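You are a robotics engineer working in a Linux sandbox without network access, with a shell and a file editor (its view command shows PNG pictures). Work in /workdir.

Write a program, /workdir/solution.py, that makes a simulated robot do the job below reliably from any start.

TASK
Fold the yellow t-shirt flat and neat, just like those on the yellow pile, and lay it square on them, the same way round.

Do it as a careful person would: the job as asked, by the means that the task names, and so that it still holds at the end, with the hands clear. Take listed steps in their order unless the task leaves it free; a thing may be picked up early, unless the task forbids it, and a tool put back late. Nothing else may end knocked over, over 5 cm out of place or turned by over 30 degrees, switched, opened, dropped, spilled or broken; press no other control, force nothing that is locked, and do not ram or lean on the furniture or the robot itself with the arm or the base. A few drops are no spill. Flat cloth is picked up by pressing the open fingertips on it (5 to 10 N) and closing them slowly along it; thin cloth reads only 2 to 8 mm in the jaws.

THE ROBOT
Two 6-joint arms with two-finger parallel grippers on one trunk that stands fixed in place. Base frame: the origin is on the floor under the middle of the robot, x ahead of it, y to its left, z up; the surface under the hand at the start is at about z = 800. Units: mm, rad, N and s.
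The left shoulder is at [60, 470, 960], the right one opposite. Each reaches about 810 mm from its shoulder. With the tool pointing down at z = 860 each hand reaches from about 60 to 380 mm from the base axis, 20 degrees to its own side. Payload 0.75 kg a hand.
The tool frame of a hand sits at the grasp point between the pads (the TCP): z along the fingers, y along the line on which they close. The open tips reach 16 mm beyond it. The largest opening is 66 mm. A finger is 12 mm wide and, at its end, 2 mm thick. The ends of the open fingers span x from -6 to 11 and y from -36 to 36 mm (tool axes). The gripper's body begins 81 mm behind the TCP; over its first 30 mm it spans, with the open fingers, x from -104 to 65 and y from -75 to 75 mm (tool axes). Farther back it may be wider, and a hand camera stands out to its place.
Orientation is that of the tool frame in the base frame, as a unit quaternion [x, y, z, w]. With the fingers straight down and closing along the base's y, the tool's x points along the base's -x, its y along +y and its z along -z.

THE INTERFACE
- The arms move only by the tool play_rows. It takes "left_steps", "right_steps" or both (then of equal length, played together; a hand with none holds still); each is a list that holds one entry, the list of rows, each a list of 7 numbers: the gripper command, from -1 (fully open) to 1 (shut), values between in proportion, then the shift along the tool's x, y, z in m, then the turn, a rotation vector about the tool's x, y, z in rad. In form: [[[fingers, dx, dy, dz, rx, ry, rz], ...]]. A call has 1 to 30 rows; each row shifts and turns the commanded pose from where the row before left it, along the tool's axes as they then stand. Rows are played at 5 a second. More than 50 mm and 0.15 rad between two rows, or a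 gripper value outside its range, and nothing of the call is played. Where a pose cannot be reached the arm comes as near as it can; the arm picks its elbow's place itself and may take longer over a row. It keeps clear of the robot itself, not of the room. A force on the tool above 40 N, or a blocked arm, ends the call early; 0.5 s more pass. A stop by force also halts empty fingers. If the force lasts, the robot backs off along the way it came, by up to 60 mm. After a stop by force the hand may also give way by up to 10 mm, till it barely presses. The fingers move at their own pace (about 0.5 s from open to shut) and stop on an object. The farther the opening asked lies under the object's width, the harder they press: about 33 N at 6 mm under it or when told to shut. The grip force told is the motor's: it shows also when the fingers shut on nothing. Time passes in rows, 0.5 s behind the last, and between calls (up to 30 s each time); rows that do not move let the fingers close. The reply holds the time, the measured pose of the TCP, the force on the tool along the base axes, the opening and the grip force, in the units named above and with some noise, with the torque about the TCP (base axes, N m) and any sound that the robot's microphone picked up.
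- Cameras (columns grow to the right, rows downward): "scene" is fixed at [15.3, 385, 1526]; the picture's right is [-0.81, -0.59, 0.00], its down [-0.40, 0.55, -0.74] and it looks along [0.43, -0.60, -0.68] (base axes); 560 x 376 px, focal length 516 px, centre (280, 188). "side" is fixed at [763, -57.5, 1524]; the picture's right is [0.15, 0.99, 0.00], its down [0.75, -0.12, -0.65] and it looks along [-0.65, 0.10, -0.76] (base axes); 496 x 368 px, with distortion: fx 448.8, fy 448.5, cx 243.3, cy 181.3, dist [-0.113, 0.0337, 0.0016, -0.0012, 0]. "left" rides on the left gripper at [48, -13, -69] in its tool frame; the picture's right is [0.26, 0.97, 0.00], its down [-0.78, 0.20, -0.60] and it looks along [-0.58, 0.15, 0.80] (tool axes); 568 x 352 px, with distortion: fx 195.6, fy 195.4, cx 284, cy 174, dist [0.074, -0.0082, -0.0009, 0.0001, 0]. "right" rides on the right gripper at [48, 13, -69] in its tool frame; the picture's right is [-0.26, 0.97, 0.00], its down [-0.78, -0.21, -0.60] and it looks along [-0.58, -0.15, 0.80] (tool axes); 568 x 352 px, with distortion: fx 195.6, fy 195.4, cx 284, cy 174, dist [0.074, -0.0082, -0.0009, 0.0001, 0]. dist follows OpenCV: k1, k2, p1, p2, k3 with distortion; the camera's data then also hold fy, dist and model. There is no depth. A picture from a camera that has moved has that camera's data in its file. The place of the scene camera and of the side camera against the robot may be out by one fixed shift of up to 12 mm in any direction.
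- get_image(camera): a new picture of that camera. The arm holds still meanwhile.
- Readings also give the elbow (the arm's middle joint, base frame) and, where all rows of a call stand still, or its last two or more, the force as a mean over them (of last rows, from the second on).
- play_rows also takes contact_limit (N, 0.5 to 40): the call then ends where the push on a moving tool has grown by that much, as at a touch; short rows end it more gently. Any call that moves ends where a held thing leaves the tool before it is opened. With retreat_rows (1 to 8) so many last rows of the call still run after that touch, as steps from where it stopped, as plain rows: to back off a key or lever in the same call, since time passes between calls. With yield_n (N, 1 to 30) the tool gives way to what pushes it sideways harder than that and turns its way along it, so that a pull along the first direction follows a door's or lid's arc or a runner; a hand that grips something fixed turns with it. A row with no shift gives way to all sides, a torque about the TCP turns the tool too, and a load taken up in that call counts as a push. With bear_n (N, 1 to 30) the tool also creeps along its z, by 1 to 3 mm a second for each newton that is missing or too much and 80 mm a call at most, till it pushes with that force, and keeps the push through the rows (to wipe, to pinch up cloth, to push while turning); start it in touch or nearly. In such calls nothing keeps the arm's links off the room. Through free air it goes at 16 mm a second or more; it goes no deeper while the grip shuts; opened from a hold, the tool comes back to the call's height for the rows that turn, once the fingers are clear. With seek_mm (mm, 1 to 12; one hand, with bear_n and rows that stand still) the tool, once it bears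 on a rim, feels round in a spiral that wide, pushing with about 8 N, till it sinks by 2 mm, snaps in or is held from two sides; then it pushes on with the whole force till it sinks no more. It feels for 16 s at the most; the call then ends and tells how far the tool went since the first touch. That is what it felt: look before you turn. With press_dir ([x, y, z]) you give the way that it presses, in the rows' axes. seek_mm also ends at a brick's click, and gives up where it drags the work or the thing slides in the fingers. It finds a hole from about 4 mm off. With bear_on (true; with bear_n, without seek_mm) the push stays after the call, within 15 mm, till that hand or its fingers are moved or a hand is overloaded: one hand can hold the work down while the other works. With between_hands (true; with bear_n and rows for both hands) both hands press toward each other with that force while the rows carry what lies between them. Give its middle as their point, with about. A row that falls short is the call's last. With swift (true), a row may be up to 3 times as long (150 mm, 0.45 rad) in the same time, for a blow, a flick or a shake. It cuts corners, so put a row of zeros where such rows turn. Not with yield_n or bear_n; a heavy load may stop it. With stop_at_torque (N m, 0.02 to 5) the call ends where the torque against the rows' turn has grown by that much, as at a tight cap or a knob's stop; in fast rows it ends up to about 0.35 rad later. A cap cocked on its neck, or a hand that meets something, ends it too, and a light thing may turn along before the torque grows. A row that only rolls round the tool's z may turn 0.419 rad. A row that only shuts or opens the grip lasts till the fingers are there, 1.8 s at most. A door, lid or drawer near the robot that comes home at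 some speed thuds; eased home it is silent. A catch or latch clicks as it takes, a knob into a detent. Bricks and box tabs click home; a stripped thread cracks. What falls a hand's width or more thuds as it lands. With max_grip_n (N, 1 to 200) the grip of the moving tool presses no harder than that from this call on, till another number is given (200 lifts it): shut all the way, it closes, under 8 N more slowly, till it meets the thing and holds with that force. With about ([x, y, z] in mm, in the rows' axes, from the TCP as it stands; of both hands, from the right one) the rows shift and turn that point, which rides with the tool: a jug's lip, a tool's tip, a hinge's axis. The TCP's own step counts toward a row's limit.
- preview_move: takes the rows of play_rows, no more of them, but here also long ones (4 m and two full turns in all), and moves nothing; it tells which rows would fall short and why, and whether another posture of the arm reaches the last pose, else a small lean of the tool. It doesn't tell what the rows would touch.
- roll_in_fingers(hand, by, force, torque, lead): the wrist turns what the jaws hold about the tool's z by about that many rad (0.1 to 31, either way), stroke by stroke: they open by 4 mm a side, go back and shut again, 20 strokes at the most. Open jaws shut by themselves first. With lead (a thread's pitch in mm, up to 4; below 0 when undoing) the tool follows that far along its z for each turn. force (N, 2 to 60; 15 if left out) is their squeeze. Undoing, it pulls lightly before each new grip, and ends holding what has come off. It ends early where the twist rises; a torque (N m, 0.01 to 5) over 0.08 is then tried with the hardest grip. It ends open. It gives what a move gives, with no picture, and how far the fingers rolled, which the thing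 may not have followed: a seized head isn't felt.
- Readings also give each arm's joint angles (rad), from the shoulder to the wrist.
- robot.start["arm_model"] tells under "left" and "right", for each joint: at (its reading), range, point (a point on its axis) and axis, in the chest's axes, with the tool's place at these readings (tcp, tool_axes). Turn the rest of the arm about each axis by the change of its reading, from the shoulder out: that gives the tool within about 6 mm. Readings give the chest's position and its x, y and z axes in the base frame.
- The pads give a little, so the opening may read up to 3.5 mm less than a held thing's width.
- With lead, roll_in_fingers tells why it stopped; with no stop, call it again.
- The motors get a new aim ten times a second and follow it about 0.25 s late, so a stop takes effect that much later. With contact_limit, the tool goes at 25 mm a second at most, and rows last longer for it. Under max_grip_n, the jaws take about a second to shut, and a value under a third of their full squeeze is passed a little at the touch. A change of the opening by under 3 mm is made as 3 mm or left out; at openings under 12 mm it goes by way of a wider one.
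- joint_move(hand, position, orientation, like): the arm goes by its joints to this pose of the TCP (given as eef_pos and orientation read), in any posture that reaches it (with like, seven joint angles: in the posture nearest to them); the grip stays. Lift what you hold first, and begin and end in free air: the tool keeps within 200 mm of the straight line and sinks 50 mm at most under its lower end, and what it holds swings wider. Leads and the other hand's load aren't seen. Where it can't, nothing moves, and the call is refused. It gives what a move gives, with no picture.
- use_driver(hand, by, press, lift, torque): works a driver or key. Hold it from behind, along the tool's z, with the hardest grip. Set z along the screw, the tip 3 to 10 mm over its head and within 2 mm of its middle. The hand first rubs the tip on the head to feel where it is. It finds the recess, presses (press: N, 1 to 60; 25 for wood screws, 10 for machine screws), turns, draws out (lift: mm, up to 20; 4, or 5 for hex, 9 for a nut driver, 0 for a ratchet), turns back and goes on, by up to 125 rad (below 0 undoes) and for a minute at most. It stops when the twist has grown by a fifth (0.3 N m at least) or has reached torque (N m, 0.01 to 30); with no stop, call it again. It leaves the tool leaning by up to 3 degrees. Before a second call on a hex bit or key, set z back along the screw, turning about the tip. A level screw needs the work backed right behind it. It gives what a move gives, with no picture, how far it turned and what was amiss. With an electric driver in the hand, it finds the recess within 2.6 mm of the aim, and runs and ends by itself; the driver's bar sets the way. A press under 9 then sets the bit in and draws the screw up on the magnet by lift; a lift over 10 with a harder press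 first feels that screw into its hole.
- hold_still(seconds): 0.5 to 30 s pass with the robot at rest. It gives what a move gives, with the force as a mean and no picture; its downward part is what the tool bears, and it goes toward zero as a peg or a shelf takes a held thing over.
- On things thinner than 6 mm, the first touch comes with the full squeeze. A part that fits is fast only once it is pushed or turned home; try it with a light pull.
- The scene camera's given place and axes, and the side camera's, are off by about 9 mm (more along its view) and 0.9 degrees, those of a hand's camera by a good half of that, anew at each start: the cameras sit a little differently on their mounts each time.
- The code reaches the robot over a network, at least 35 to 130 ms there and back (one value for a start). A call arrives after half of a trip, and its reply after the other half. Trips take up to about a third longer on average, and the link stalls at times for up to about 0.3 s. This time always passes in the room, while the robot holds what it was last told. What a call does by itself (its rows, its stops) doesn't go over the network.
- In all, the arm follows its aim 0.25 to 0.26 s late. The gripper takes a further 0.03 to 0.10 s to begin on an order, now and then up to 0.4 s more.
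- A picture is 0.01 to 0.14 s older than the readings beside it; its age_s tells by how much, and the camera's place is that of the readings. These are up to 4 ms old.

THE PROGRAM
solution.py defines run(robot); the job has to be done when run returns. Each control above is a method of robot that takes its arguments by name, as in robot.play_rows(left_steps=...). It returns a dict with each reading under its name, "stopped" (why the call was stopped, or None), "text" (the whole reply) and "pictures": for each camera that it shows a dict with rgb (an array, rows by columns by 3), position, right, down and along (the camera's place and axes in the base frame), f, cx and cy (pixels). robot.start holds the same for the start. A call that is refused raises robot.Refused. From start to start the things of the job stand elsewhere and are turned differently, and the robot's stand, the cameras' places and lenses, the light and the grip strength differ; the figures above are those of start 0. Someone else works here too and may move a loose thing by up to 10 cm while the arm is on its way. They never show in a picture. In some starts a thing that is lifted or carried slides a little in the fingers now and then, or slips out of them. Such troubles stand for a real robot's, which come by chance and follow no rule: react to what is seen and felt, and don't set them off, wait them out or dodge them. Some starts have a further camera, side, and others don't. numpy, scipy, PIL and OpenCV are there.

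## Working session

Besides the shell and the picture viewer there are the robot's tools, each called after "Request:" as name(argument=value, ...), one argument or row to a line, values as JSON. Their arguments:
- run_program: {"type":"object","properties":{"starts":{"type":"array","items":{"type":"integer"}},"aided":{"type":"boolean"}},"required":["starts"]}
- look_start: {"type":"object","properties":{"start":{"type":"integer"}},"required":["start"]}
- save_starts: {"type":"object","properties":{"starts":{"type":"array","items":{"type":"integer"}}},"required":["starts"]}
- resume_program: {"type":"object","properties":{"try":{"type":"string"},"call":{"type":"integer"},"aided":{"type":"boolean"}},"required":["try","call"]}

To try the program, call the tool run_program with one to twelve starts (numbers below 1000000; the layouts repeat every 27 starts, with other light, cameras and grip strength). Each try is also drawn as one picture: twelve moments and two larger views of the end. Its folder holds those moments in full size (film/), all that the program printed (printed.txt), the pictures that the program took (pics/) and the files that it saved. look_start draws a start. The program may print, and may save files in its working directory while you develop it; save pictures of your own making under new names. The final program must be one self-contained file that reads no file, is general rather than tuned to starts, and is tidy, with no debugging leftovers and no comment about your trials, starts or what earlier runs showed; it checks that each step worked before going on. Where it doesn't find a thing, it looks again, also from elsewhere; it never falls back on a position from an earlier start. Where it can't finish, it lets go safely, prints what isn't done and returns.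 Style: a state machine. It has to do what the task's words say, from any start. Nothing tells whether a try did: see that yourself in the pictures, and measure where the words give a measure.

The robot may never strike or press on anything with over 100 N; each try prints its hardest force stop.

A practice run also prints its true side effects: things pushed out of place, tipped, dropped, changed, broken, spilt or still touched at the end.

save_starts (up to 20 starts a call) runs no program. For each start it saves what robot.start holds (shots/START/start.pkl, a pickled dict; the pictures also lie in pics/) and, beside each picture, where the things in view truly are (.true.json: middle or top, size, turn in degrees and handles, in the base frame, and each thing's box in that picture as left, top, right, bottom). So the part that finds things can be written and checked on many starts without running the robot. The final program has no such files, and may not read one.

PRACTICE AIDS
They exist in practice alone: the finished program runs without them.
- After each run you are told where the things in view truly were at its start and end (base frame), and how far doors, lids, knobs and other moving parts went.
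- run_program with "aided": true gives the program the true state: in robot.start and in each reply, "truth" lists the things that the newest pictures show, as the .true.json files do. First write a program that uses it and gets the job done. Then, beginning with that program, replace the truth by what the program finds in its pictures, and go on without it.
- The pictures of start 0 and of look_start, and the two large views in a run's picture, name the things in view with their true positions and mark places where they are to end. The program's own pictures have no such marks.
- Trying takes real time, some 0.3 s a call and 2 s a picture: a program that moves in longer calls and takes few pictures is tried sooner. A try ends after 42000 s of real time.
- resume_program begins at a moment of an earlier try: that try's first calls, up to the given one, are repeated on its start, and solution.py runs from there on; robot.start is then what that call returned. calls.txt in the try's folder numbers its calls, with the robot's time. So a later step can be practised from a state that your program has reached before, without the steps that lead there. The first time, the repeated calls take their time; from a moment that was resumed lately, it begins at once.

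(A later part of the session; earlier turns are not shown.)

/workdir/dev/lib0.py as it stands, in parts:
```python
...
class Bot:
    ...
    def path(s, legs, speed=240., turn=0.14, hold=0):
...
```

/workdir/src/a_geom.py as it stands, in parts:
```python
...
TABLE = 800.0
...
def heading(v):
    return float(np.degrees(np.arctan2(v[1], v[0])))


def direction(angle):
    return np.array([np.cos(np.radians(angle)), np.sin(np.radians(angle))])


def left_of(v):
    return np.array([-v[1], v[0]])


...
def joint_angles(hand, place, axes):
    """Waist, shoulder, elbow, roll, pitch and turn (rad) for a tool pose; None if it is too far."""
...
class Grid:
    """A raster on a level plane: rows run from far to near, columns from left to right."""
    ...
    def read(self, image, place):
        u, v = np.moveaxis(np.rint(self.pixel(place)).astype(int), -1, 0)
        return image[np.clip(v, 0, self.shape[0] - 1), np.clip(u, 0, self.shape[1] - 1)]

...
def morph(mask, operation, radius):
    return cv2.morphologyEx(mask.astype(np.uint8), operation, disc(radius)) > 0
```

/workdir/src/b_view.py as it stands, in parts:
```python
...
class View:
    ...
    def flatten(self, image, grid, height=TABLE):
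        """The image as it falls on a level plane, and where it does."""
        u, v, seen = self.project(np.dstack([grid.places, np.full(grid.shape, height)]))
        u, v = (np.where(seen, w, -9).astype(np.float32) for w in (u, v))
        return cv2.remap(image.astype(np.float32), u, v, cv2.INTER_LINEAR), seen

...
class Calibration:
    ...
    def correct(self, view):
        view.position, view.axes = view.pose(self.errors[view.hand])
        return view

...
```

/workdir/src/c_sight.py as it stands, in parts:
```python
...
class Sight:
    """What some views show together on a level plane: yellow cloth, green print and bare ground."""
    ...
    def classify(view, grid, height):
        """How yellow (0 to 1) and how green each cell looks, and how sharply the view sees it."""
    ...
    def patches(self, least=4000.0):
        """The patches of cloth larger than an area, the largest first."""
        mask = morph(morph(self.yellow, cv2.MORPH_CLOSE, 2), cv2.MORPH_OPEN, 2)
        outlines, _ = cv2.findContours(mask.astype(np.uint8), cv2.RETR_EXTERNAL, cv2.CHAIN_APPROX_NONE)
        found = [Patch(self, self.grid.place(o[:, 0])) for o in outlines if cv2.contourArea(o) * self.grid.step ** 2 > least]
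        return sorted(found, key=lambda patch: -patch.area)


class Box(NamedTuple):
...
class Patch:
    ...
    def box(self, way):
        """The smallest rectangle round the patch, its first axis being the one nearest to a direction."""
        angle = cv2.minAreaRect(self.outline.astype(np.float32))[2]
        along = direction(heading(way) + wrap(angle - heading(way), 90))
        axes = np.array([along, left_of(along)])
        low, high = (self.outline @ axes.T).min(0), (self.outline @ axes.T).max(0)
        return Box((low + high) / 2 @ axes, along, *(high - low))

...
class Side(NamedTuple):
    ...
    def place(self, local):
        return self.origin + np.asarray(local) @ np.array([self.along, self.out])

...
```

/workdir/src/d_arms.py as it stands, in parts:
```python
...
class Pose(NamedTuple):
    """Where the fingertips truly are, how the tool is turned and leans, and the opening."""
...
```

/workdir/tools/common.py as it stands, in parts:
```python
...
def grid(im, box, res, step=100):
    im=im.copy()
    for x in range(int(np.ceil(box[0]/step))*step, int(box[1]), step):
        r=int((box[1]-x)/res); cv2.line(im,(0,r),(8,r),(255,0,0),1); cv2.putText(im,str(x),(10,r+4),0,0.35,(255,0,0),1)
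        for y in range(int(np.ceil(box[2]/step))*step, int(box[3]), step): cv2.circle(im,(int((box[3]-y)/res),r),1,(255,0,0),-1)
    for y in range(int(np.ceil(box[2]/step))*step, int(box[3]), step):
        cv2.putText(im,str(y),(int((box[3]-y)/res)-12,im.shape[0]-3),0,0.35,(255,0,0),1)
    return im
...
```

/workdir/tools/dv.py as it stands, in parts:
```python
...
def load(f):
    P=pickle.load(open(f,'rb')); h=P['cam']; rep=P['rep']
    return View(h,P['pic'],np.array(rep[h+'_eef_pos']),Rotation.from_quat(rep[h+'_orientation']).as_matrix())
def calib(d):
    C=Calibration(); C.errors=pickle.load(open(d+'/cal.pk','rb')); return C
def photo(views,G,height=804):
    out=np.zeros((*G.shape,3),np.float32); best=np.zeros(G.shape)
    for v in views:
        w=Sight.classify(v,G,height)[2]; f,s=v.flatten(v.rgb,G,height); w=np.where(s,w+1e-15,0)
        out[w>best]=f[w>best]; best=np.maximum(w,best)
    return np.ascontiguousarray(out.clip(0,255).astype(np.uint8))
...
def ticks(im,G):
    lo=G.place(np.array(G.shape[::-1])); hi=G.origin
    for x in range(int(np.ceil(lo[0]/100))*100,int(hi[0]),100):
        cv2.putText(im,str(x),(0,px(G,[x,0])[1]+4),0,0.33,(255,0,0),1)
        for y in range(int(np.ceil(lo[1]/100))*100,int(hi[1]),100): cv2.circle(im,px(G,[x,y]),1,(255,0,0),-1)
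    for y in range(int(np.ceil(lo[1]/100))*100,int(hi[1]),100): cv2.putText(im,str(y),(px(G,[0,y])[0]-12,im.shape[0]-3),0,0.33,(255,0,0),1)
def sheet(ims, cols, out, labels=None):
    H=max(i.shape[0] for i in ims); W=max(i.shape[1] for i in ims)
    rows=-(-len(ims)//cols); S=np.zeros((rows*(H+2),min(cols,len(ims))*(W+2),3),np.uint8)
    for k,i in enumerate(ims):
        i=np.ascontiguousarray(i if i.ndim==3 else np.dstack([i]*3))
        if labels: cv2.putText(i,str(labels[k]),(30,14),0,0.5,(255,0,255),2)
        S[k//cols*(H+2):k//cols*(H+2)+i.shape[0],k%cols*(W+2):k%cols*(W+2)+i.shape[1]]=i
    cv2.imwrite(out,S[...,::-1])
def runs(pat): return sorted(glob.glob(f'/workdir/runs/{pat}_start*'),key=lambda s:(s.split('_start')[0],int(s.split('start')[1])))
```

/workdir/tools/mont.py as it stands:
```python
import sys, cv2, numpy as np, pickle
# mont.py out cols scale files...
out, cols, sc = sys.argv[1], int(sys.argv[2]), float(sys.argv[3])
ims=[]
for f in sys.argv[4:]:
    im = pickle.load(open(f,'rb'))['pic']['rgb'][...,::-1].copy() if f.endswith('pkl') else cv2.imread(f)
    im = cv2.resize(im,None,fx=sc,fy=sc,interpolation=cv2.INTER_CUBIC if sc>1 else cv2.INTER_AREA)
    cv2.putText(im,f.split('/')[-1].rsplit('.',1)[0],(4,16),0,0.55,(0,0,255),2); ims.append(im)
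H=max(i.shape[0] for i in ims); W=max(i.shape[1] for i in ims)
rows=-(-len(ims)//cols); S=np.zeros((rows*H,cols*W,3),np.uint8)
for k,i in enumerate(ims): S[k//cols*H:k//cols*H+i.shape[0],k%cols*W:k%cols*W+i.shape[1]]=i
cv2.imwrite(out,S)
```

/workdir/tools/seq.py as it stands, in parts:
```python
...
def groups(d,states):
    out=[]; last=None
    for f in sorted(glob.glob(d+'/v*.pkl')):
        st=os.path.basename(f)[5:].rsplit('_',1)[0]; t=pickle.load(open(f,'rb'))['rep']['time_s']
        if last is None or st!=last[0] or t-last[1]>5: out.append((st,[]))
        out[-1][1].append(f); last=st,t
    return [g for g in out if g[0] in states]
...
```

```bash
cd /workdir && export OMP_NUM_THREADS=1 && python3 tools/seq.py 013 all assess,check_strip,check_pack,fetch_pile 1.5 "(240,760,-420,320)" && ls runs/013_start9/film && cat tools/st.py
```

```text
00_0s.png
01_11s.png
02_34s.png
03_48s.png
04_63s.png
05_81s.png
06_95s.png
07_108s.png
08_117s.png
09_126s.png
10_150s.png
11_164s.png
"""st.py RUN state[,state] [res]: ortho photo of the last survey views made in these states"""
exec(open('/workdir/tools/dv.py').read())
def last_views(d,state,n=None):
    F=sorted(glob.glob(f'{d}/v*_{state}_*.pkl')); out=[]
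    for f in F[::-1]:
        if out and abs(pickle.load(open(f,'rb'))['rep']['time_s']-pickle.load(open(out[-1],'rb'))['rep']['time_s'])>5: break
        out.append(f)
    return out[::-1]
def marks(im,G,f):
    for t in pickle.load(open(f,'rb'))['rep'].get('truth',[]):
        if t['name']=='yellow t-shirt':
            for p,n in zip(t['own_corners']+[t['neck']],['Hb','Ha','A','B','N']): dot(im,G,p,n)
if __name__=='__main__':
    res=float(sys.argv[3]) if len(sys.argv)>3 else 2.; G=Grid(220,820,-400,380,res); ims=[]; lab=[]
    for state in sys.argv[2].split(','):
        for d in runs(sys.argv[1]):
            F=last_views(d,state)
            if not F: continue
            C=calib(d); V=[C.correct(load(f)) for f in F]; im=photo(V,G); ticks(im,G)
            for p in Sight(V,G).patches()[:1]: draw(im,G,p.outline)
            marks(im,G,F[-1]); ims.append(im); lab.append(d.split('/')[-1].replace('start','')+' '+state)
    sheet(ims,int(1600/G.shape[1]),'/workdir/view/a.png',lab)
```

View /workdir/view/a.png

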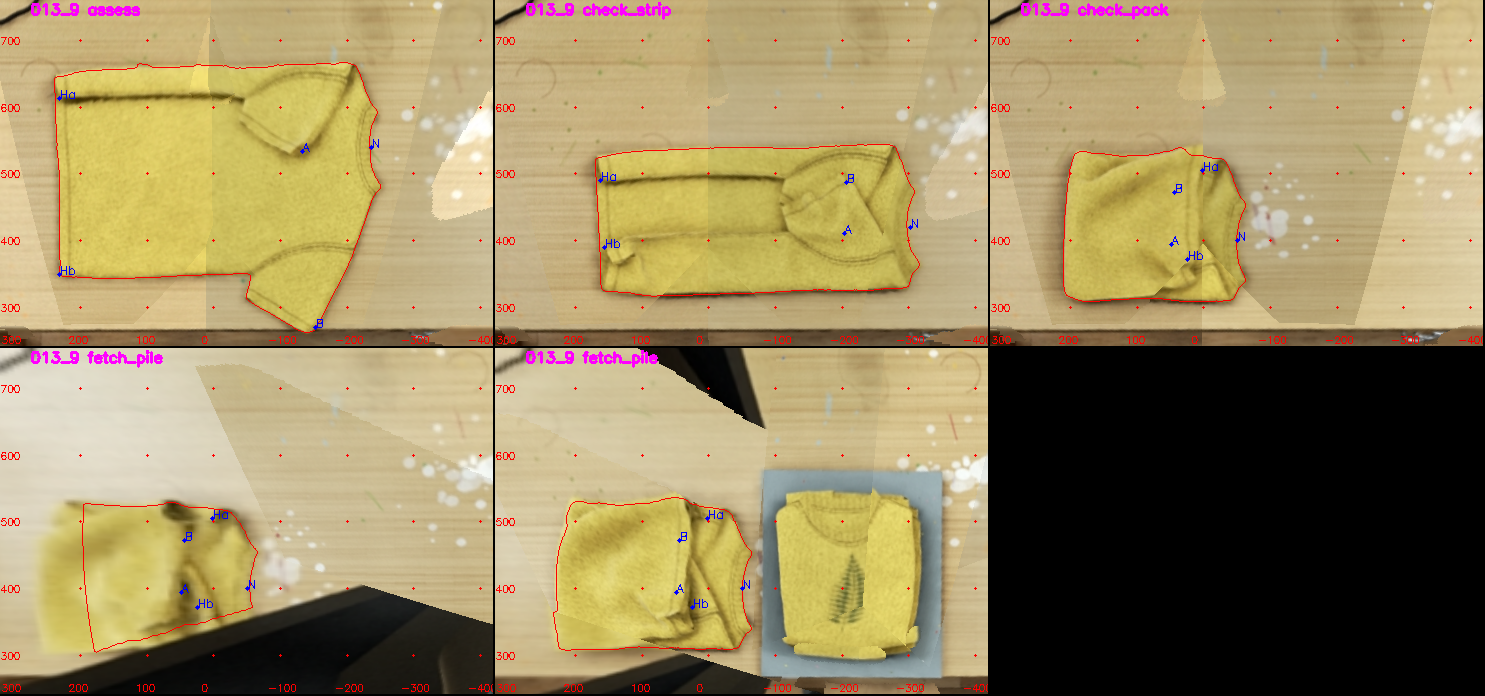

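View /workdir/runs/013_start9/film.png

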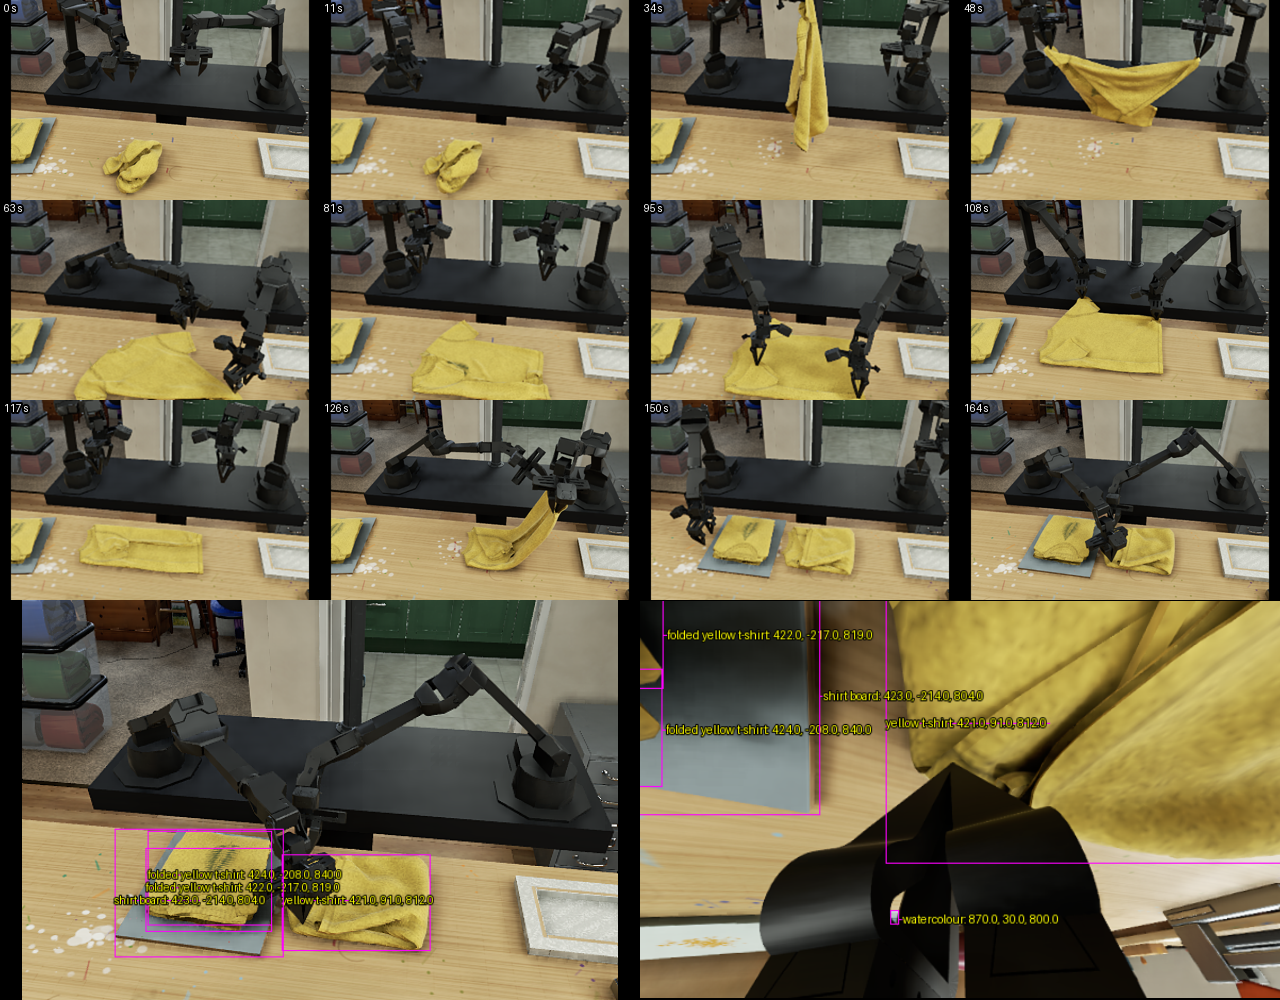

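```bash
cd /workdir && python3 tools/mont.py view/a.png 2 1.5 runs/013_start9/film/11_164s.png runs/013_start9/k096_fold_half_scene.png runs/013_start9/k099_fold_half_side.png runs/013_start9/k100_fold_half_scene.png; sed -n '/== fold_half/,/== check_pack/p' runs/013_start9/log.txt | cut -c1-200
```

```text
== fold_half call 91 t 117.2
   truth [[390, 156, 817], [490, 162, 815], [410, -203, 809], [487, -207, 815]] neck [420.0, -302.0, 802.0] open 0.56
  #92 rows=7 t=120.2 dt=3.0 wall=936
      l [503, 170, 845, 1, 0, 0] err=[-0.9 -4.2  2.9] F=[ 0.6 -1.6  2.2] open=49.9
      r [330, 158, 848, 41, 22, 20] err=[1.4 4.1 4.9] F=[-0.3  1.6  0.8] open=49.4  
  #93 rows=10 t=122.9 dt=2.7 wall=970
      l [500, 156, 792, 1, 0, 0] err=[ 3.5 -0.4 13.1] F=[-6.   5.5 12.6] open=3.1
      r [340, 143, 795, 41, 22, 20] err=[ 1.  10.5 13.2] F=[ 1.1  8.4 10.5] open=3.9  
  #94 rows=10 t=125.5 dt=2.6 wall=1011
      l [505, 240, 1070, 0, 0, 0] err=[-2.1 -1.9 -0.7] F=[-6.4  4.1 -3.1] open=3.1
      r [345, 240, 1070, 0, 37, 57] err=[ 3.7 -0.8  0.7] F=[-1.2 -6.4 -0.7] open=3.9  
  #98 rows=13 t=129.1 dt=3.6 wall=1067
      l [505, 27, 838, 1, 7, -7] err=[ 1.1 -0.9  3.1] F=[ 0.6 -1.   0.9] open=3.1
      r [345, 27, 838, -39, 22, 20] err=[1.2 1.3 1.2] F=[ 1.5  4.9 -1. ] open=3.6  
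  #102 rows=5 t=131.1 dt=2.0 wall=1097
      l [505, -3, 926, 1, 14, -14] err=[ 2.   0.  -1.1] F=[ 3.6 -3.6  0.4] open=30.2
      r [345, -3, 926, -39, 22, 20] err=[0.6 1.4 1.6] F=[ 0.2  0.6 -1.4] open=29.6  
== check_pack call 102 t 131.1
```

View /workdir/view/a.png

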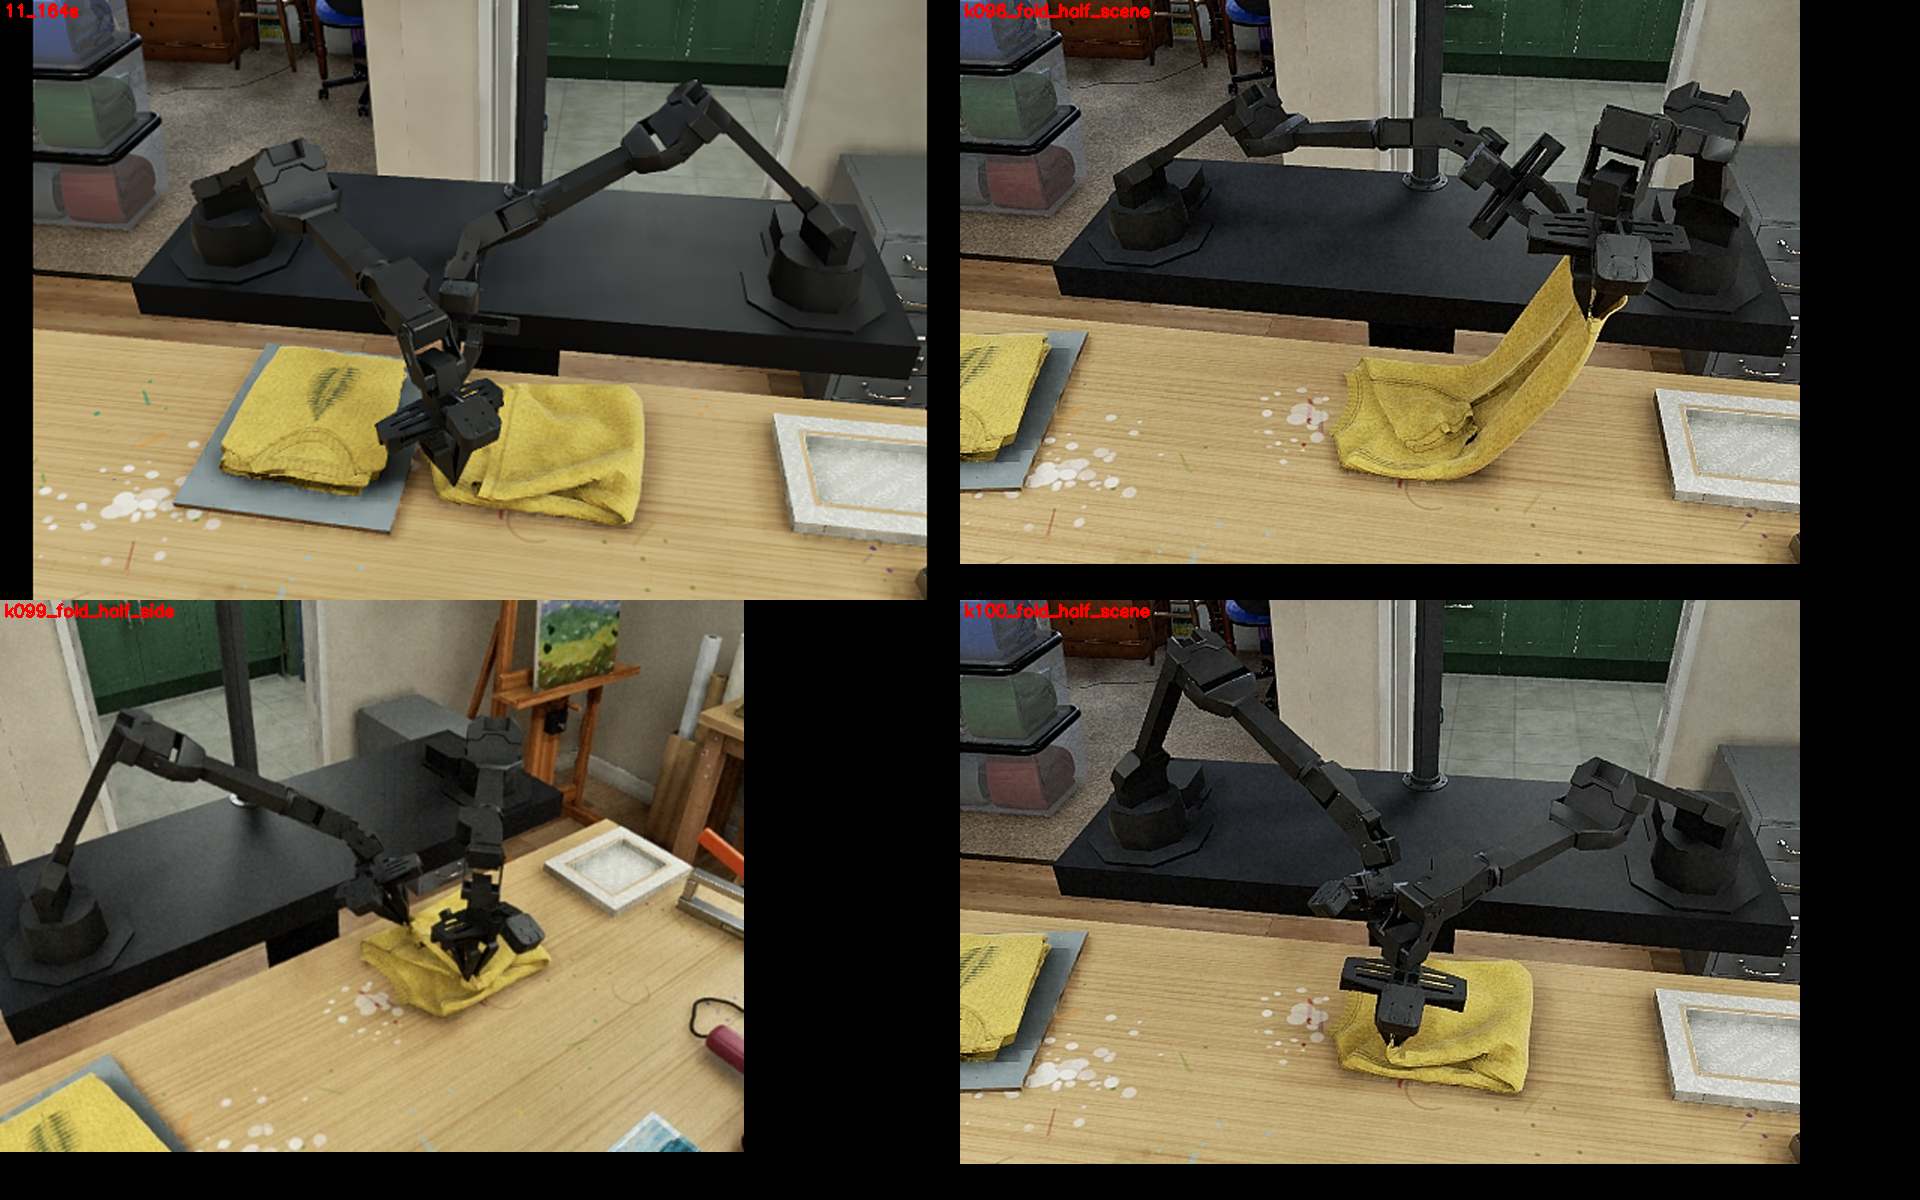

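```bash
cd /workdir && export OMP_NUM_THREADS=1 && cat tools/dv.py && cat > /tmp/t.py <<'E'
exec(open('/workdir/tools/dv.py').read())
import json
for z in (886,866,846,820,793):
    p=Pose(515,-34,z,40,9,8); print(z,np.degrees(joint_angles('right',*p.frame)).round(1))
for s in range(27):
    T={}
    for f in glob.glob(f'/workdir/shots/{s}/pics/*.true.json')+glob.glob(f'/workdir/shots/{s}/*.true.json'):
        d=json.load(open(f)); d=d if isinstance(d,list) else d.get('things',d)
        for t in d: T[t['name']+('T' if 'folded' in t['name'] and t.get('centre',[0,0,0])[2]>830 else '')]=t
    b=T.get('shirt board'); t=T.get('folded yellow t-shirtT'); c=[v for k,v in T.items() if 'canvas' in k]
    print(s,b and (b['centre'],b['yaw']),t and (t['centre'],t['yaw']),[(x['centre'],x['yaw'],x.get('size')) for x in c])
E
python3 /tmp/t.py
```

```text
import pickle,glob,sys,time,os,json
for _f in sorted(glob.glob('/workdir/src/[a-y]_*.py')): exec(open(_f).read())
cv2.setNumThreads(1)
np.set_printoptions(precision=1,suppress=True,linewidth=200)
def load(f):
    P=pickle.load(open(f,'rb')); h=P['cam']; rep=P['rep']
    return View(h,P['pic'],np.array(rep[h+'_eef_pos']),Rotation.from_quat(rep[h+'_orientation']).as_matrix())
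def calib(d):
    C=Calibration(); C.errors=pickle.load(open(d+'/cal.pk','rb')); return C
def photo(views,G,height=804):
    out=np.zeros((*G.shape,3),np.float32); best=np.zeros(G.shape)
    for v in views:
        w=Sight.classify(v,G,height)[2]; f,s=v.flatten(v.rgb,G,height); w=np.where(s,w+1e-15,0)
        out[w>best]=f[w>best]; best=np.maximum(w,best)
    return np.ascontiguousarray(out.clip(0,255).astype(np.uint8))
def px(G,p): return tuple(int(round(a)) for a in G.pixel(p))
def draw(im,G,poly,col=(255,0,0),closed=True): cv2.polylines(im,[np.rint(G.pixel(np.array(poly))).astype(np.int32)],closed,col,1)
def dot(im,G,p,t='',col=(0,0,255)):
    cv2.circle(im,px(G,p),2,col,-1); cv2.putText(im,t,px(G,p),0,0.4,col,1)
def ticks(im,G):
    lo=G.place(np.array(G.shape[::-1])); hi=G.origin
    for x in range(int(np.ceil(lo[0]/100))*100,int(hi[0]),100):
        cv2.putText(im,str(x),(0,px(G,[x,0])[1]+4),0,0.33,(255,0,0),1)
        for y in range(int(np.ceil(lo[1]/100))*100,int(hi[1]),100): cv2.circle(im,px(G,[x,y]),1,(255,0,0),-1)
    for y in range(int(np.ceil(lo[1]/100))*100,int(hi[1]),100): cv2.putText(im,str(y),(px(G,[0,y])[0]-12,im.shape[0]-3),0,0.33,(255,0,0),1)
def sheet(ims, cols, out, labels=None):
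    H=max(i.shape[0] for i in ims); W=max(i.shape[1] for i in ims)
    rows=-(-len(ims)//cols); S=np.zeros((rows*(H+2),min(cols,len(ims))*(W+2),3),np.uint8)
    for k,i in enumerate(ims):
        i=np.ascontiguousarray(i if i.ndim==3 else np.dstack([i]*3))
        if labels: cv2.putText(i,str(labels[k]),(30,14),0,0.5,(255,0,255),2)
        S[k//cols*(H+2):k//cols*(H+2)+i.shape[0],k%cols*(W+2):k%cols*(W+2)+i.shape[1]]=i
    cv2.imwrite(out,S[...,::-1])
def runs(pat): return sorted(glob.glob(f'/workdir/runs/{pat}_start*'),key=lambda s:(s.split('_start')[0],int(s.split('start')[1])))
886 [43.9 58.4 25.8 -0.5 83.8  3.9]
866 [43.9 57.6 31.1 -0.5 79.2  4. ]
846 [43.9 57.7 34.8 -0.5 75.5  4. ]
820 [43.9 58.6 38.  -0.5 71.4  4.1]
793 [43.9 60.2 40.1 -0.5 67.7  4.1]
0 None None [([420.0, 500.0, 810.0], 90.0, [240.0, 180.0, 20.0])]
1 None None []
2 None None []
3 None None [([520.0, 400.0, 810.0], 90.0, [240.0, 180.0, 20.0])]
4 ([491.0, -567.0, 804.0], -75.0) ([490.0, -560.0, 840.0], -74.0) []
5 None None []
6 None None []
7 None None [([420.0, 500.0, 810.0], 90.0, [240.0, 180.0, 20.0])]
8 None None [([420.0, 500.0, 810.0], 90.0, [240.0, 180.0, 20.0])]
9 None None []
10 None None [([470.0, 450.0, 810.0], 90.0, [240.0, 180.0, 20.0])]
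11 ([480.0, -619.0, 804.0], -108.0) ([483.0, -613.0, 840.0], -107.0) [([420.0, 450.0, 810.0], 90.0, [240.0, 180.0, 20.0])]
12 None None [([470.0, 600.0, 810.0], 90.0, [240.0, 180.0, 20.0])]
13 None None []
14 None None [([420.0, 500.0, 810.0], 90.0, [240.0, 180.0, 20.0])]
15 None None []
16 None None []
17 None ([479.0, -608.0, 840.0], -81.0) []
18 None None []
19 None None [([470.0, 450.0, 810.0], 90.0, [240.0, 180.0, 20.0])]
20 None None []
21 None None []
22 None None []
23 None None [([420.0, 400.0, 810.0], 90.0, [240.0, 180.0, 20.0])]
24 None None []
25 None None []
26 None None []
```

```bash
cd /workdir && export OMP_NUM_THREADS=1 && ls runs/011_start0 runs/012_start0 | tr '\n' ' '; cat > /tmp/t.py <<'E'
exec(open('/workdir/tools/dv.py').read())
ims=[];lab=[]
G=Grid(280,760,-900,-280,2.)
for d in runs('008')+runs('009')+runs('010')+runs('012'):
    F=sorted(glob.glob(d+'/v012_*.pkl'))
    if not F or not os.path.exists(d+'/cal.pk'): continue
    C=calib(d); V=[C.correct(load(f)) for f in F]
    im=photo(V,G,809); ticks(im,G); ims.append(im); lab.append(d.split('/')[-1].replace('start',''))
    T=pickle.load(open(F[0],'rb'))['rep'].get('truth',[])
    print(d.split('/')[-1],[(t['centre'][:2],t['yaw']) for t in T if 'board' in t['name'] or ('folded' in t['name'] and t['centre'][2]>830)])
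sheet(ims,6,'/workdir/view/a.png',lab)
E
python3 /tmp/t.py
```

```text
runs/011_start0: calls.txt film film.png log.txt pics printed.txt solution.py v001__left.pkl v002__right.pkl v003__left.pkl v004__right.pkl v005__left.pkl v006__right.pkl v007__left.pkl v008__right.pkl v009__left.pkl v010__right.pkl v011__left.pkl v012__right.pkl v013__right.pkl v014__right.pkl  runs/012_start0: calls.txt film film.png joints.pk log.txt pics printed.txt solution.py 008_start0 [([475.0, -578.0], -75.0), ([476.0, -585.0], -76.0)]
008_start1 [([480.0, -475.0], -83.0), ([480.0, -482.0], -84.0)]
008_start2 [([516.0, -570.0], -78.0), ([517.0, -577.0], -79.0)]
008_start3 [([564.0, -660.0], -95.0), ([562.0, -667.0], -96.0)]
008_start4 [([490.0, -560.0], -74.0), ([491.0, -567.0], -75.0)]
008_start7 [([530.0, -591.0], -91.0), ([529.0, -598.0], -93.0)]
008_start12 [([496.0, -486.0], -89.0), ([495.0, -493.0], -91.0)]
008_start19 [([524.0, -641.0], -98.0), ([522.0, -648.0], -99.0)]
009_start0 [([475.0, -578.0], -75.0), ([476.0, -585.0], -76.0)]
009_start1 [([480.0, -475.0], -83.0), ([480.0, -482.0], -84.0)]
009_start2 [([516.0, -570.0], -78.0), ([517.0, -577.0], -79.0)]
009_start4 [([490.0, -560.0], -74.0), ([491.0, -567.0], -75.0)]
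009_start5 [([527.0, -561.0], -79.0), ([527.0, -568.0], -80.0)]
009_start7 [([530.0, -591.0], -91.0), ([529.0, -598.0], -93.0)]
009_start11 [([483.0, -613.0], -107.0), ([480.0, -619.0], -108.0)]
009_start18 [([527.0, -640.0], -77.0), ([528.0, -647.0], -79.0)]
010_start8 [([525.0, -567.0], -98.0), ([523.0, -573.0], -99.0)]
010_start9 [([481.0, -582.0], -79.0), ([481.0, -589.0], -80.0)]
010_start13 [([468.0, -679.0], -90.0), ([467.0, -686.0], -91.0)]
010_start14 [([492.0, -564.0], -85.0), ([491.0, -571.0], -86.0)]
010_start15 [([497.0, -568.0], -108.0), ([494.0, -575.0], -109.0)]
010_start16 [([485.0, -563.0], -71.0), ([487.0, -570.0], -72.0)]
010_start18 [([527.0, -640.0], -77.0), ([528.0, -647.0], -79.0)]
010_start19 [([524.0, -641.0], -98.0), ([522.0, -648.0], -99.0)]
```

View /workdir/view/a.png

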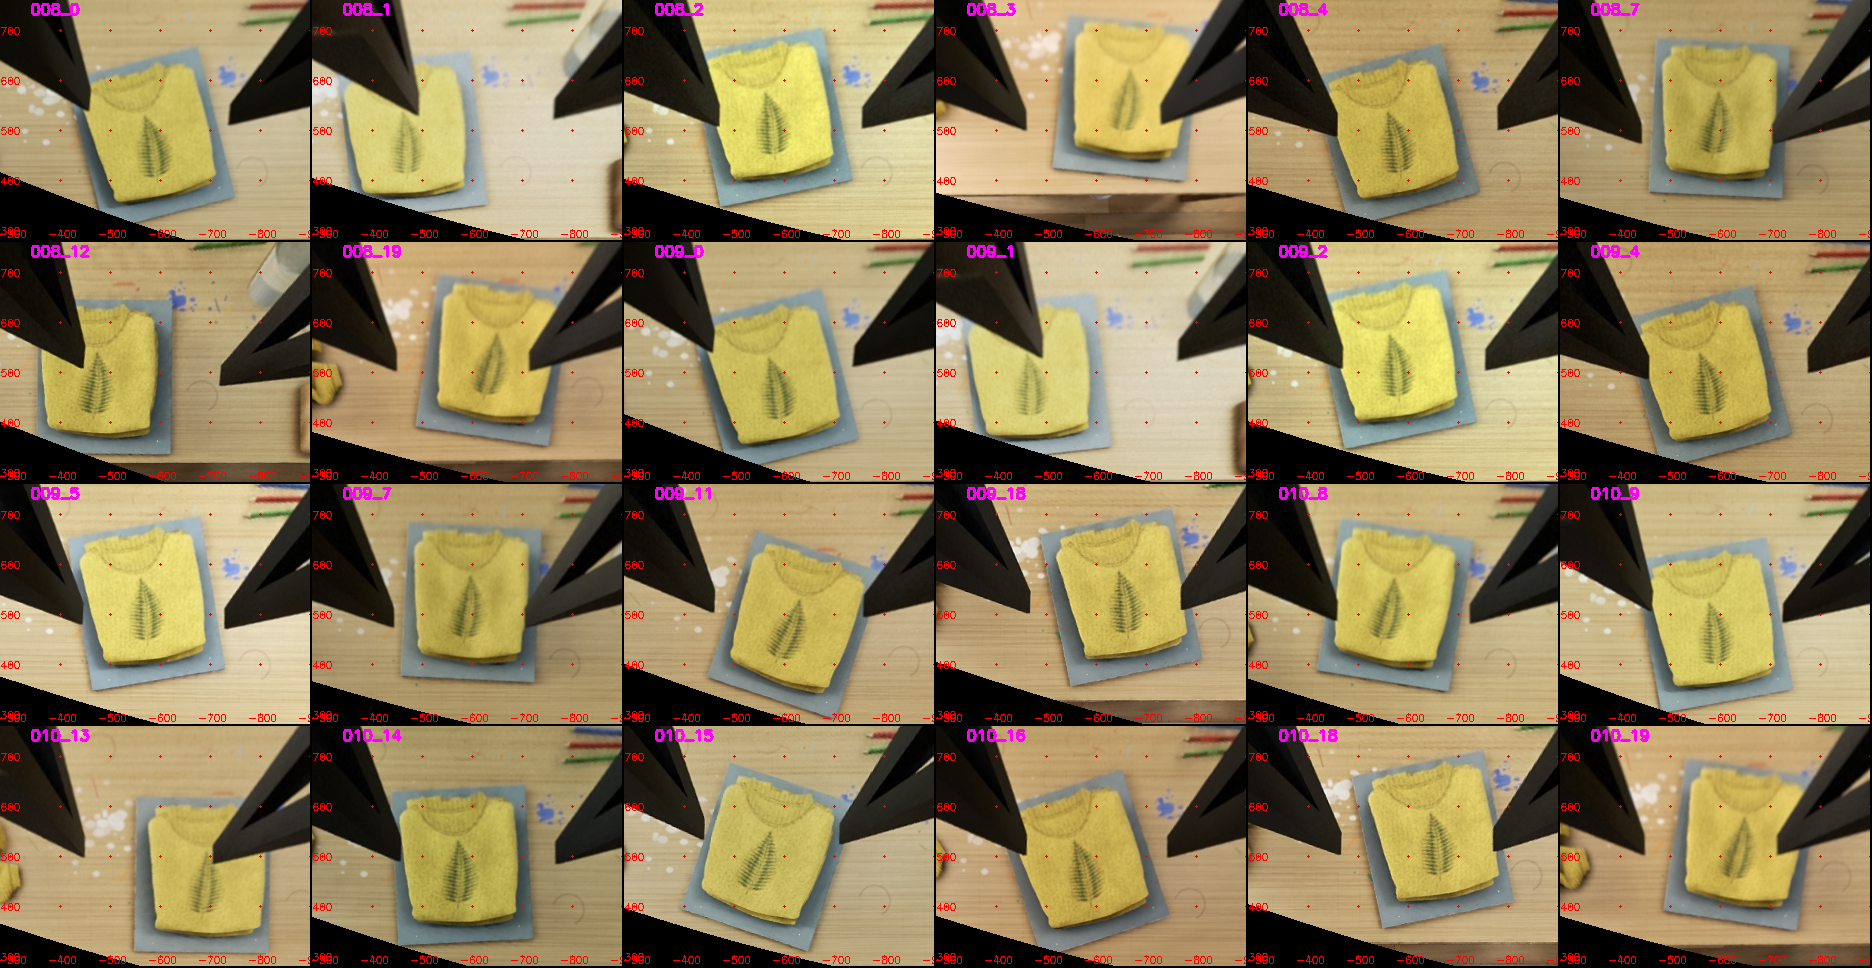

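```bash
cd /workdir && export OMP_NUM_THREADS=1 && cat >> src/c_sight.py <<'E'


# ---------------------------------------------------------------- seeing the pile's board

BOARD_LENGTH, BOARD_WIDTH, BOARD_TOP = 310.0, 270.0, TABLE + 9


def find_board(views, grid):
    """The rectangle that has the board's grey-blue inside its rim and wood outside, and the share of the rim that shows so."""
    total, votes = np.zeros((2, *grid.shape), np.float32)
    for view in views:
        yellow, _, weight = Sight.classify(view, grid, BOARD_TOP)
        weight = weight * (yellow < 0.3)
        tone = np.log(cv2.GaussianBlur(view.rgb, (0, 0), 0.8) + 8)
        blue = view.flatten(tone[..., 2] - tone[..., 0], grid, BOARD_TOP)[0]
        if (weight > 0).sum() > 500:
            total += weight
            votes += weight * np.clip((blue - np.median(blue[weight > 0])) / 0.2 - 1, -1, 1)
    votes /= total + 1e-12
    stencil = Grid(-230, 232, -230, 232, grid.step)
    middle = stencil.places.mean((0, 1))
    best = (-np.inf,)
    for angle in np.arange(-45.0, 45.0, 1.0):
        along = direction(angle)
        depth = np.minimum(BOARD_LENGTH / 2 - np.abs((stencil.places - middle) @ along),
                           BOARD_WIDTH / 2 - np.abs((stencil.places - middle) @ left_of(along)))
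        rim = (np.clip(depth / 2, -1, 1) * (np.abs(depth) < 12)).astype(np.float32)
        _, score, _, pixel = cv2.minMaxLoc(cv2.filter2D(votes, -1, rim / np.abs(rim).sum(), borderType=cv2.BORDER_CONSTANT))
        best = max(best, (score, angle, pixel))
    return Box(grid.place(best[2]), direction(best[1]), BOARD_LENGTH, BOARD_WIDTH), best[0]
E
cat > /tmp/t.py <<'E'
exec(open('/workdir/tools/dv.py').read())
ims=[];lab=[]
G=Grid(260,800,-940,-240,2.)
def printscore(p):
    inner=morph(p.mask,cv2.MORPH_ERODE,6)&p.sight.seen
    g=np.where(inner,p.sight.green-np.median(p.sight.green[inner]),0).astype(np.float32)
    s=cv2.GaussianBlur(g,(0,0),12/p.grid.step); return s.max(),p.grid.place(cv2.minMaxLoc(s)[3]),s
for d in runs('008')+runs('009')+runs('010'):
    F=sorted(glob.glob(d+'/v012_*.pkl'))
    C=calib(d); V=[C.correct(load(f)) for f in F]
    t0=time.time(); b,s=find_board(V,G); dt=time.time()-t0
    T=pickle.load(open(F[0],'rb'))['rep'].get('truth',[]); B=[t for t in T if 'board' in t['name']][0]
    p=min(Sight(V,G,850).patches(),key=lambda p:np.linalg.norm(p.centre-b.centre)); ps=printscore(p)
    print(d.split('/')[-1],b.centre-B['centre'][:2],round(heading(b.along)-B['yaw']-90),round(s,2),round(dt,2),'print %.3f'%ps[0],ps[1]-p.centre)
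d='/workdir/runs/013_start9'; C=calib(d)
for a in (38,41):
    V=[C.correct(load(glob.glob(f'{d}/v{i:03d}*')[0])) for i in range(a,a+3)]; G=Grid(230,800,-940,60,2.)
    b,s=find_board(V,G); p=min(Sight(V,G,850).patches(),key=lambda p:np.linalg.norm(p.centre-b.centre)); x=p.box(b.along)
    print(b.centre,heading(b.along),s,x.centre,heading(x.along),x[2:],printscore(p)[:2])
exec(open('/workdir/tools/seq.py').read().split("if __name__=='__main__':\n    res=float(sys.argv[4])")[0])
G=Grid(240,800,-400,360,2.)
for d in runs('010')+runs('013'):
    C=calib(d)
    for st,F in groups(d,['assess']):
        V=[C.correct(load(f)) for f in F]; p=Sight(V,G).patches()[0]; ps=printscore(p); im=photo(V,G)
        im2=np.dstack([np.clip(128+ps[2]*2500,0,255).astype(np.uint8)]*3)
        ims+= [np.vstack([im,im2])]; lab.append(d.split('/')[-1].replace('start','')+' %.3f'%ps[0])
sheet([cv2.resize(i,None,fx=.6,fy=.6,interpolation=cv2.INTER_AREA) for i in ims],8,'/workdir/view/a.png',lab)
E
python3 /tmp/t.py
```

```text
008_start0 [8. 3.] 0 0.63 1.92 print 0.042 [-33.4  -2.1]
008_start1 [12.  2.] 0 0.39 1.56 print 0.016 [-15.3  11.2]
008_start2 [9. 3.] 0 0.69 1.64 print 0.030 [-43.3   8.7]
008_start3 [4. 5.] 0 0.62 1.72 print 0.032 [-33.3 -12.5]
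008_start4 [ 1. -7.] -1 0.7 2.3 print 0.021 [-31.9   2.2]
008_start7 [-5.  0.] 0 0.76 2.03 print 0.029 [-31.4  -0.7]
008_start12 [-3.  5.] 0 0.6 1.95 print 0.027 [-20.9  20.4]
008_start19 [2. 6.] 1 0.69 2.08 print 0.025 [-28.4  -8.1]
009_start0 [8. 3.] 0 0.63 2.16 print 0.042 [-33.5  -2.1]
009_start1 [12.  2.] 0 0.39 1.92 print 0.016 [-15.    9.5]
009_start2 [9. 3.] 0 0.69 1.86 print 0.029 [-41.2   6.4]
009_start4 [ 1. -7.] 0 0.7 1.94 print 0.022 [-32.7   4.3]
009_start5 [-5. -4.] -1 0.73 2.23 print 0.023 [-27.5  -4.6]
009_start7 [-5.  0.] 0 0.76 2.03 print 0.028 [-33.7  -0.9]
009_start11 [ 0. -3.] 0 0.78 2.1 print 0.026 [-25.2   7.7]
009_start18 [ 8. -3.] 0 0.74 2.15 print 0.027 [-32.4 -14.9]
010_start8 [-3.  1.] 0 0.73 1.91 print 0.028 [-33.7   1. ]
010_start9 [-1.  3.] 0 0.7 2.14 print 0.022 [-30.6  -6.1]
010_start13 [-3.  0.] 0 0.73 2.17 print 0.020 [-25.9 -21.2]
010_start14 [-7. -9.] -1 0.78 2.01 print 0.044 [-32.8  -5.2]
010_start15 [6. 7.] 1 0.74 2.06 print 0.040 [-20.8  13.7]
010_start16 [-1. -2.] 0 0.73 2.05 print 0.015 [-28.3 -10.4]
010_start18 [ 8. -3.] 0 0.74 1.73 print 0.026 [-32.4 -15.4]
010_start19 [2. 6.] 1 0.69 1.91 print 0.026 [-26.   -6.4]
[ 480. -588.] 10.0 0.8365461826324463 [ 476.4 -583.1] 11.309932708740236 (np.float64(229.4558783414525), np.float64(207.098638728418)) (np.float32(0.02280121), array([ 446., -588.]))
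[ 422. -214.] 0.0 0.7922577261924744 [ 419. -211.] 0.0 (np.float64(226.0), np.float64(206.0)) (np.float32(0.023628108), array([ 382., -214.]))
```

View /workdir/view/a.png

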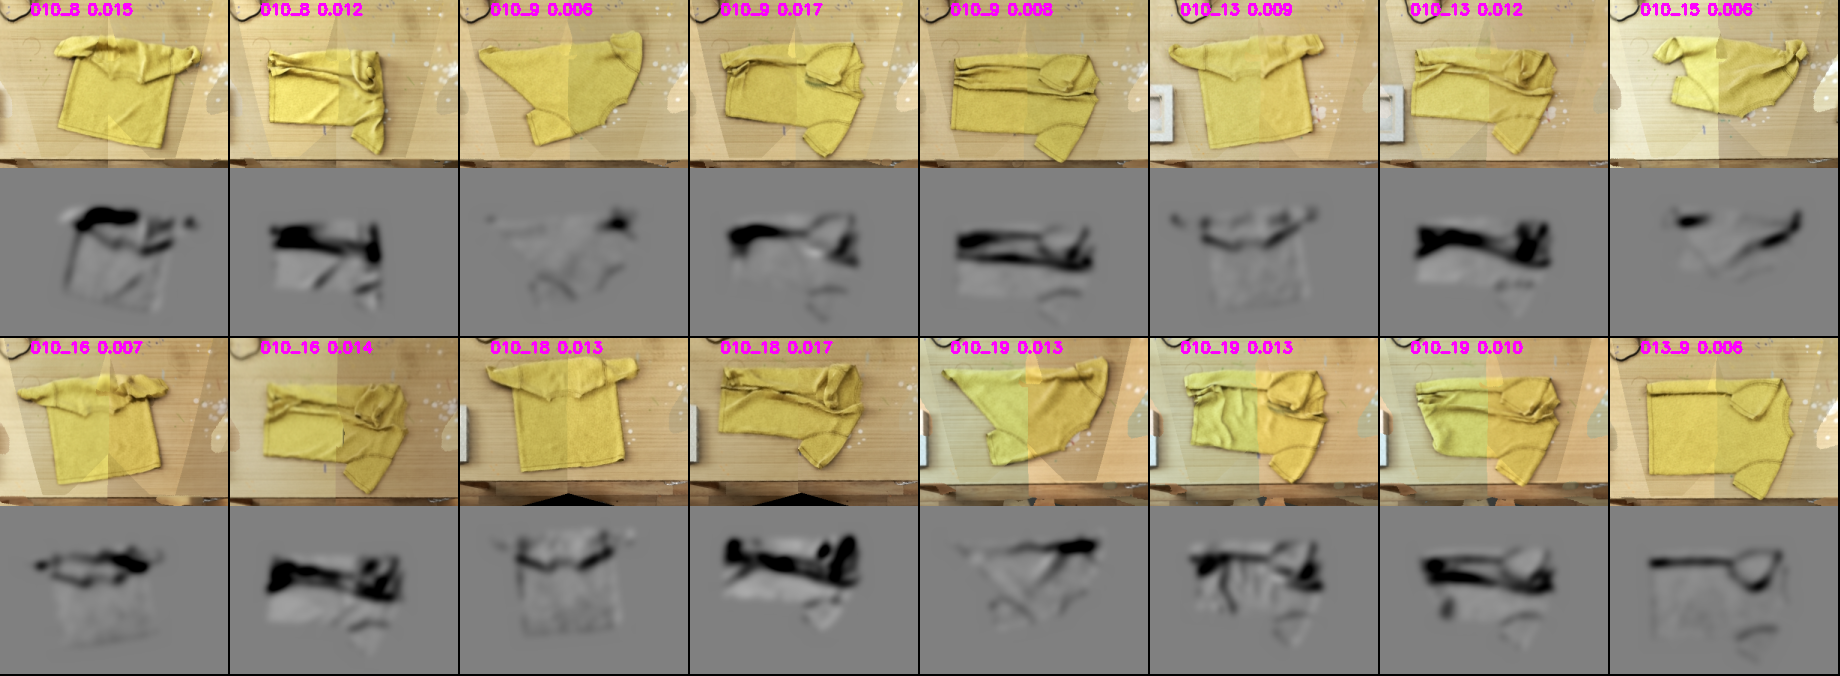

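```bash
cd /workdir && export OMP_NUM_THREADS=1 && cat > /tmp/t.py <<'E'
exec(open('/workdir/tools/seq.py').read().split("if __name__=='__main__':\n    res=float(sys.argv[4])")[0])
np.set_printoptions(precision=3)
def stats(v,G,h,p,region=None):
    tone=np.log(cv2.GaussianBlur(v.rgb,(0,0),0.6)+8); f,s=v.flatten(tone,G,h)
    w=Sight.classify(v,G,h)[2]>0
    inner=morph(p.mask&w,cv2.MORPH_ERODE,6)
    base=np.median(f[inner],0); d=f-base
    sel=inner&(d[...,1]<-0.12)&(d[...,1]>-0.4)
    if region is not None: sel&=region
    return np.exp(base).round(), d[sel].mean(0), int(sel.sum())
G=Grid(260,800,-940,-240,2.)
for d in runs('010')+runs('008')[:4]:
    C=calib(d); v=C.correct(load(glob.glob(d+'/v012_*.pkl')[0])); p=Sight([v],G,850).patches()[0]
    print(d.split('/')[-1],'print',*stats(v,G,850,p,np.linalg.norm(G.places-p.centre+[20,0],axis=-1)<50))
    G2=Grid(240,800,-400,360,2.)
    for st,F in groups(d,['assess'])[-1:]:
        V=[C.correct(load(f)) for f in F]; p=Sight(V,G2).patches()[0]
        print('          folds',*stats(V[1],G2,804,p))
E
python3 /tmp/t.py
```

```text
010_start8 print [217. 201. 100.] [-0.263 -0.236 -0.219] 760
          folds [229. 215. 112.] [-0.177 -0.223 -0.324] 1580
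010_start9 print [223. 210. 110.] [-0.256 -0.234 -0.244] 757
          folds [205. 192.  98.] [-0.171 -0.211 -0.28 ] 2405
010_start13 print [212. 192. 101.] [-0.243 -0.223 -0.237] 605
          folds [221. 201. 108.] [-0.164 -0.215 -0.339] 2409
010_start14 print [188. 175.  83.] [-0.282 -0.244 -0.21 ] 735
010_start15 print [207. 192. 103.] [-0.271 -0.228 -0.244] 653
          folds [203. 188. 104.] [-0.173 -0.207 -0.349] 1253
010_start16 print [205. 179.  87.] [-0.255 -0.244 -0.224] 772
          folds [184. 163.  81.] [-0.176 -0.223 -0.317] 3217
010_start18 print [216. 195. 100.] [-0.258 -0.233 -0.225] 727
          folds [199. 178.  89.] [-0.181 -0.23  -0.319] 3569
010_start19 print [215. 189.  93.] [-0.257 -0.232 -0.213] 773
          folds [238. 210. 106.] [-0.168 -0.206 -0.281] 2875
008_start0 print [209. 194.  99.] [-0.279 -0.241 -0.228] 778
008_start1 print [228. 218. 132.] [-0.221 -0.199 -0.261] 655
008_start2 print [237. 229. 114.] [-0.264 -0.237 -0.221] 810
008_start3 print [238. 211. 114.] [-0.24  -0.204 -0.227] 686
```

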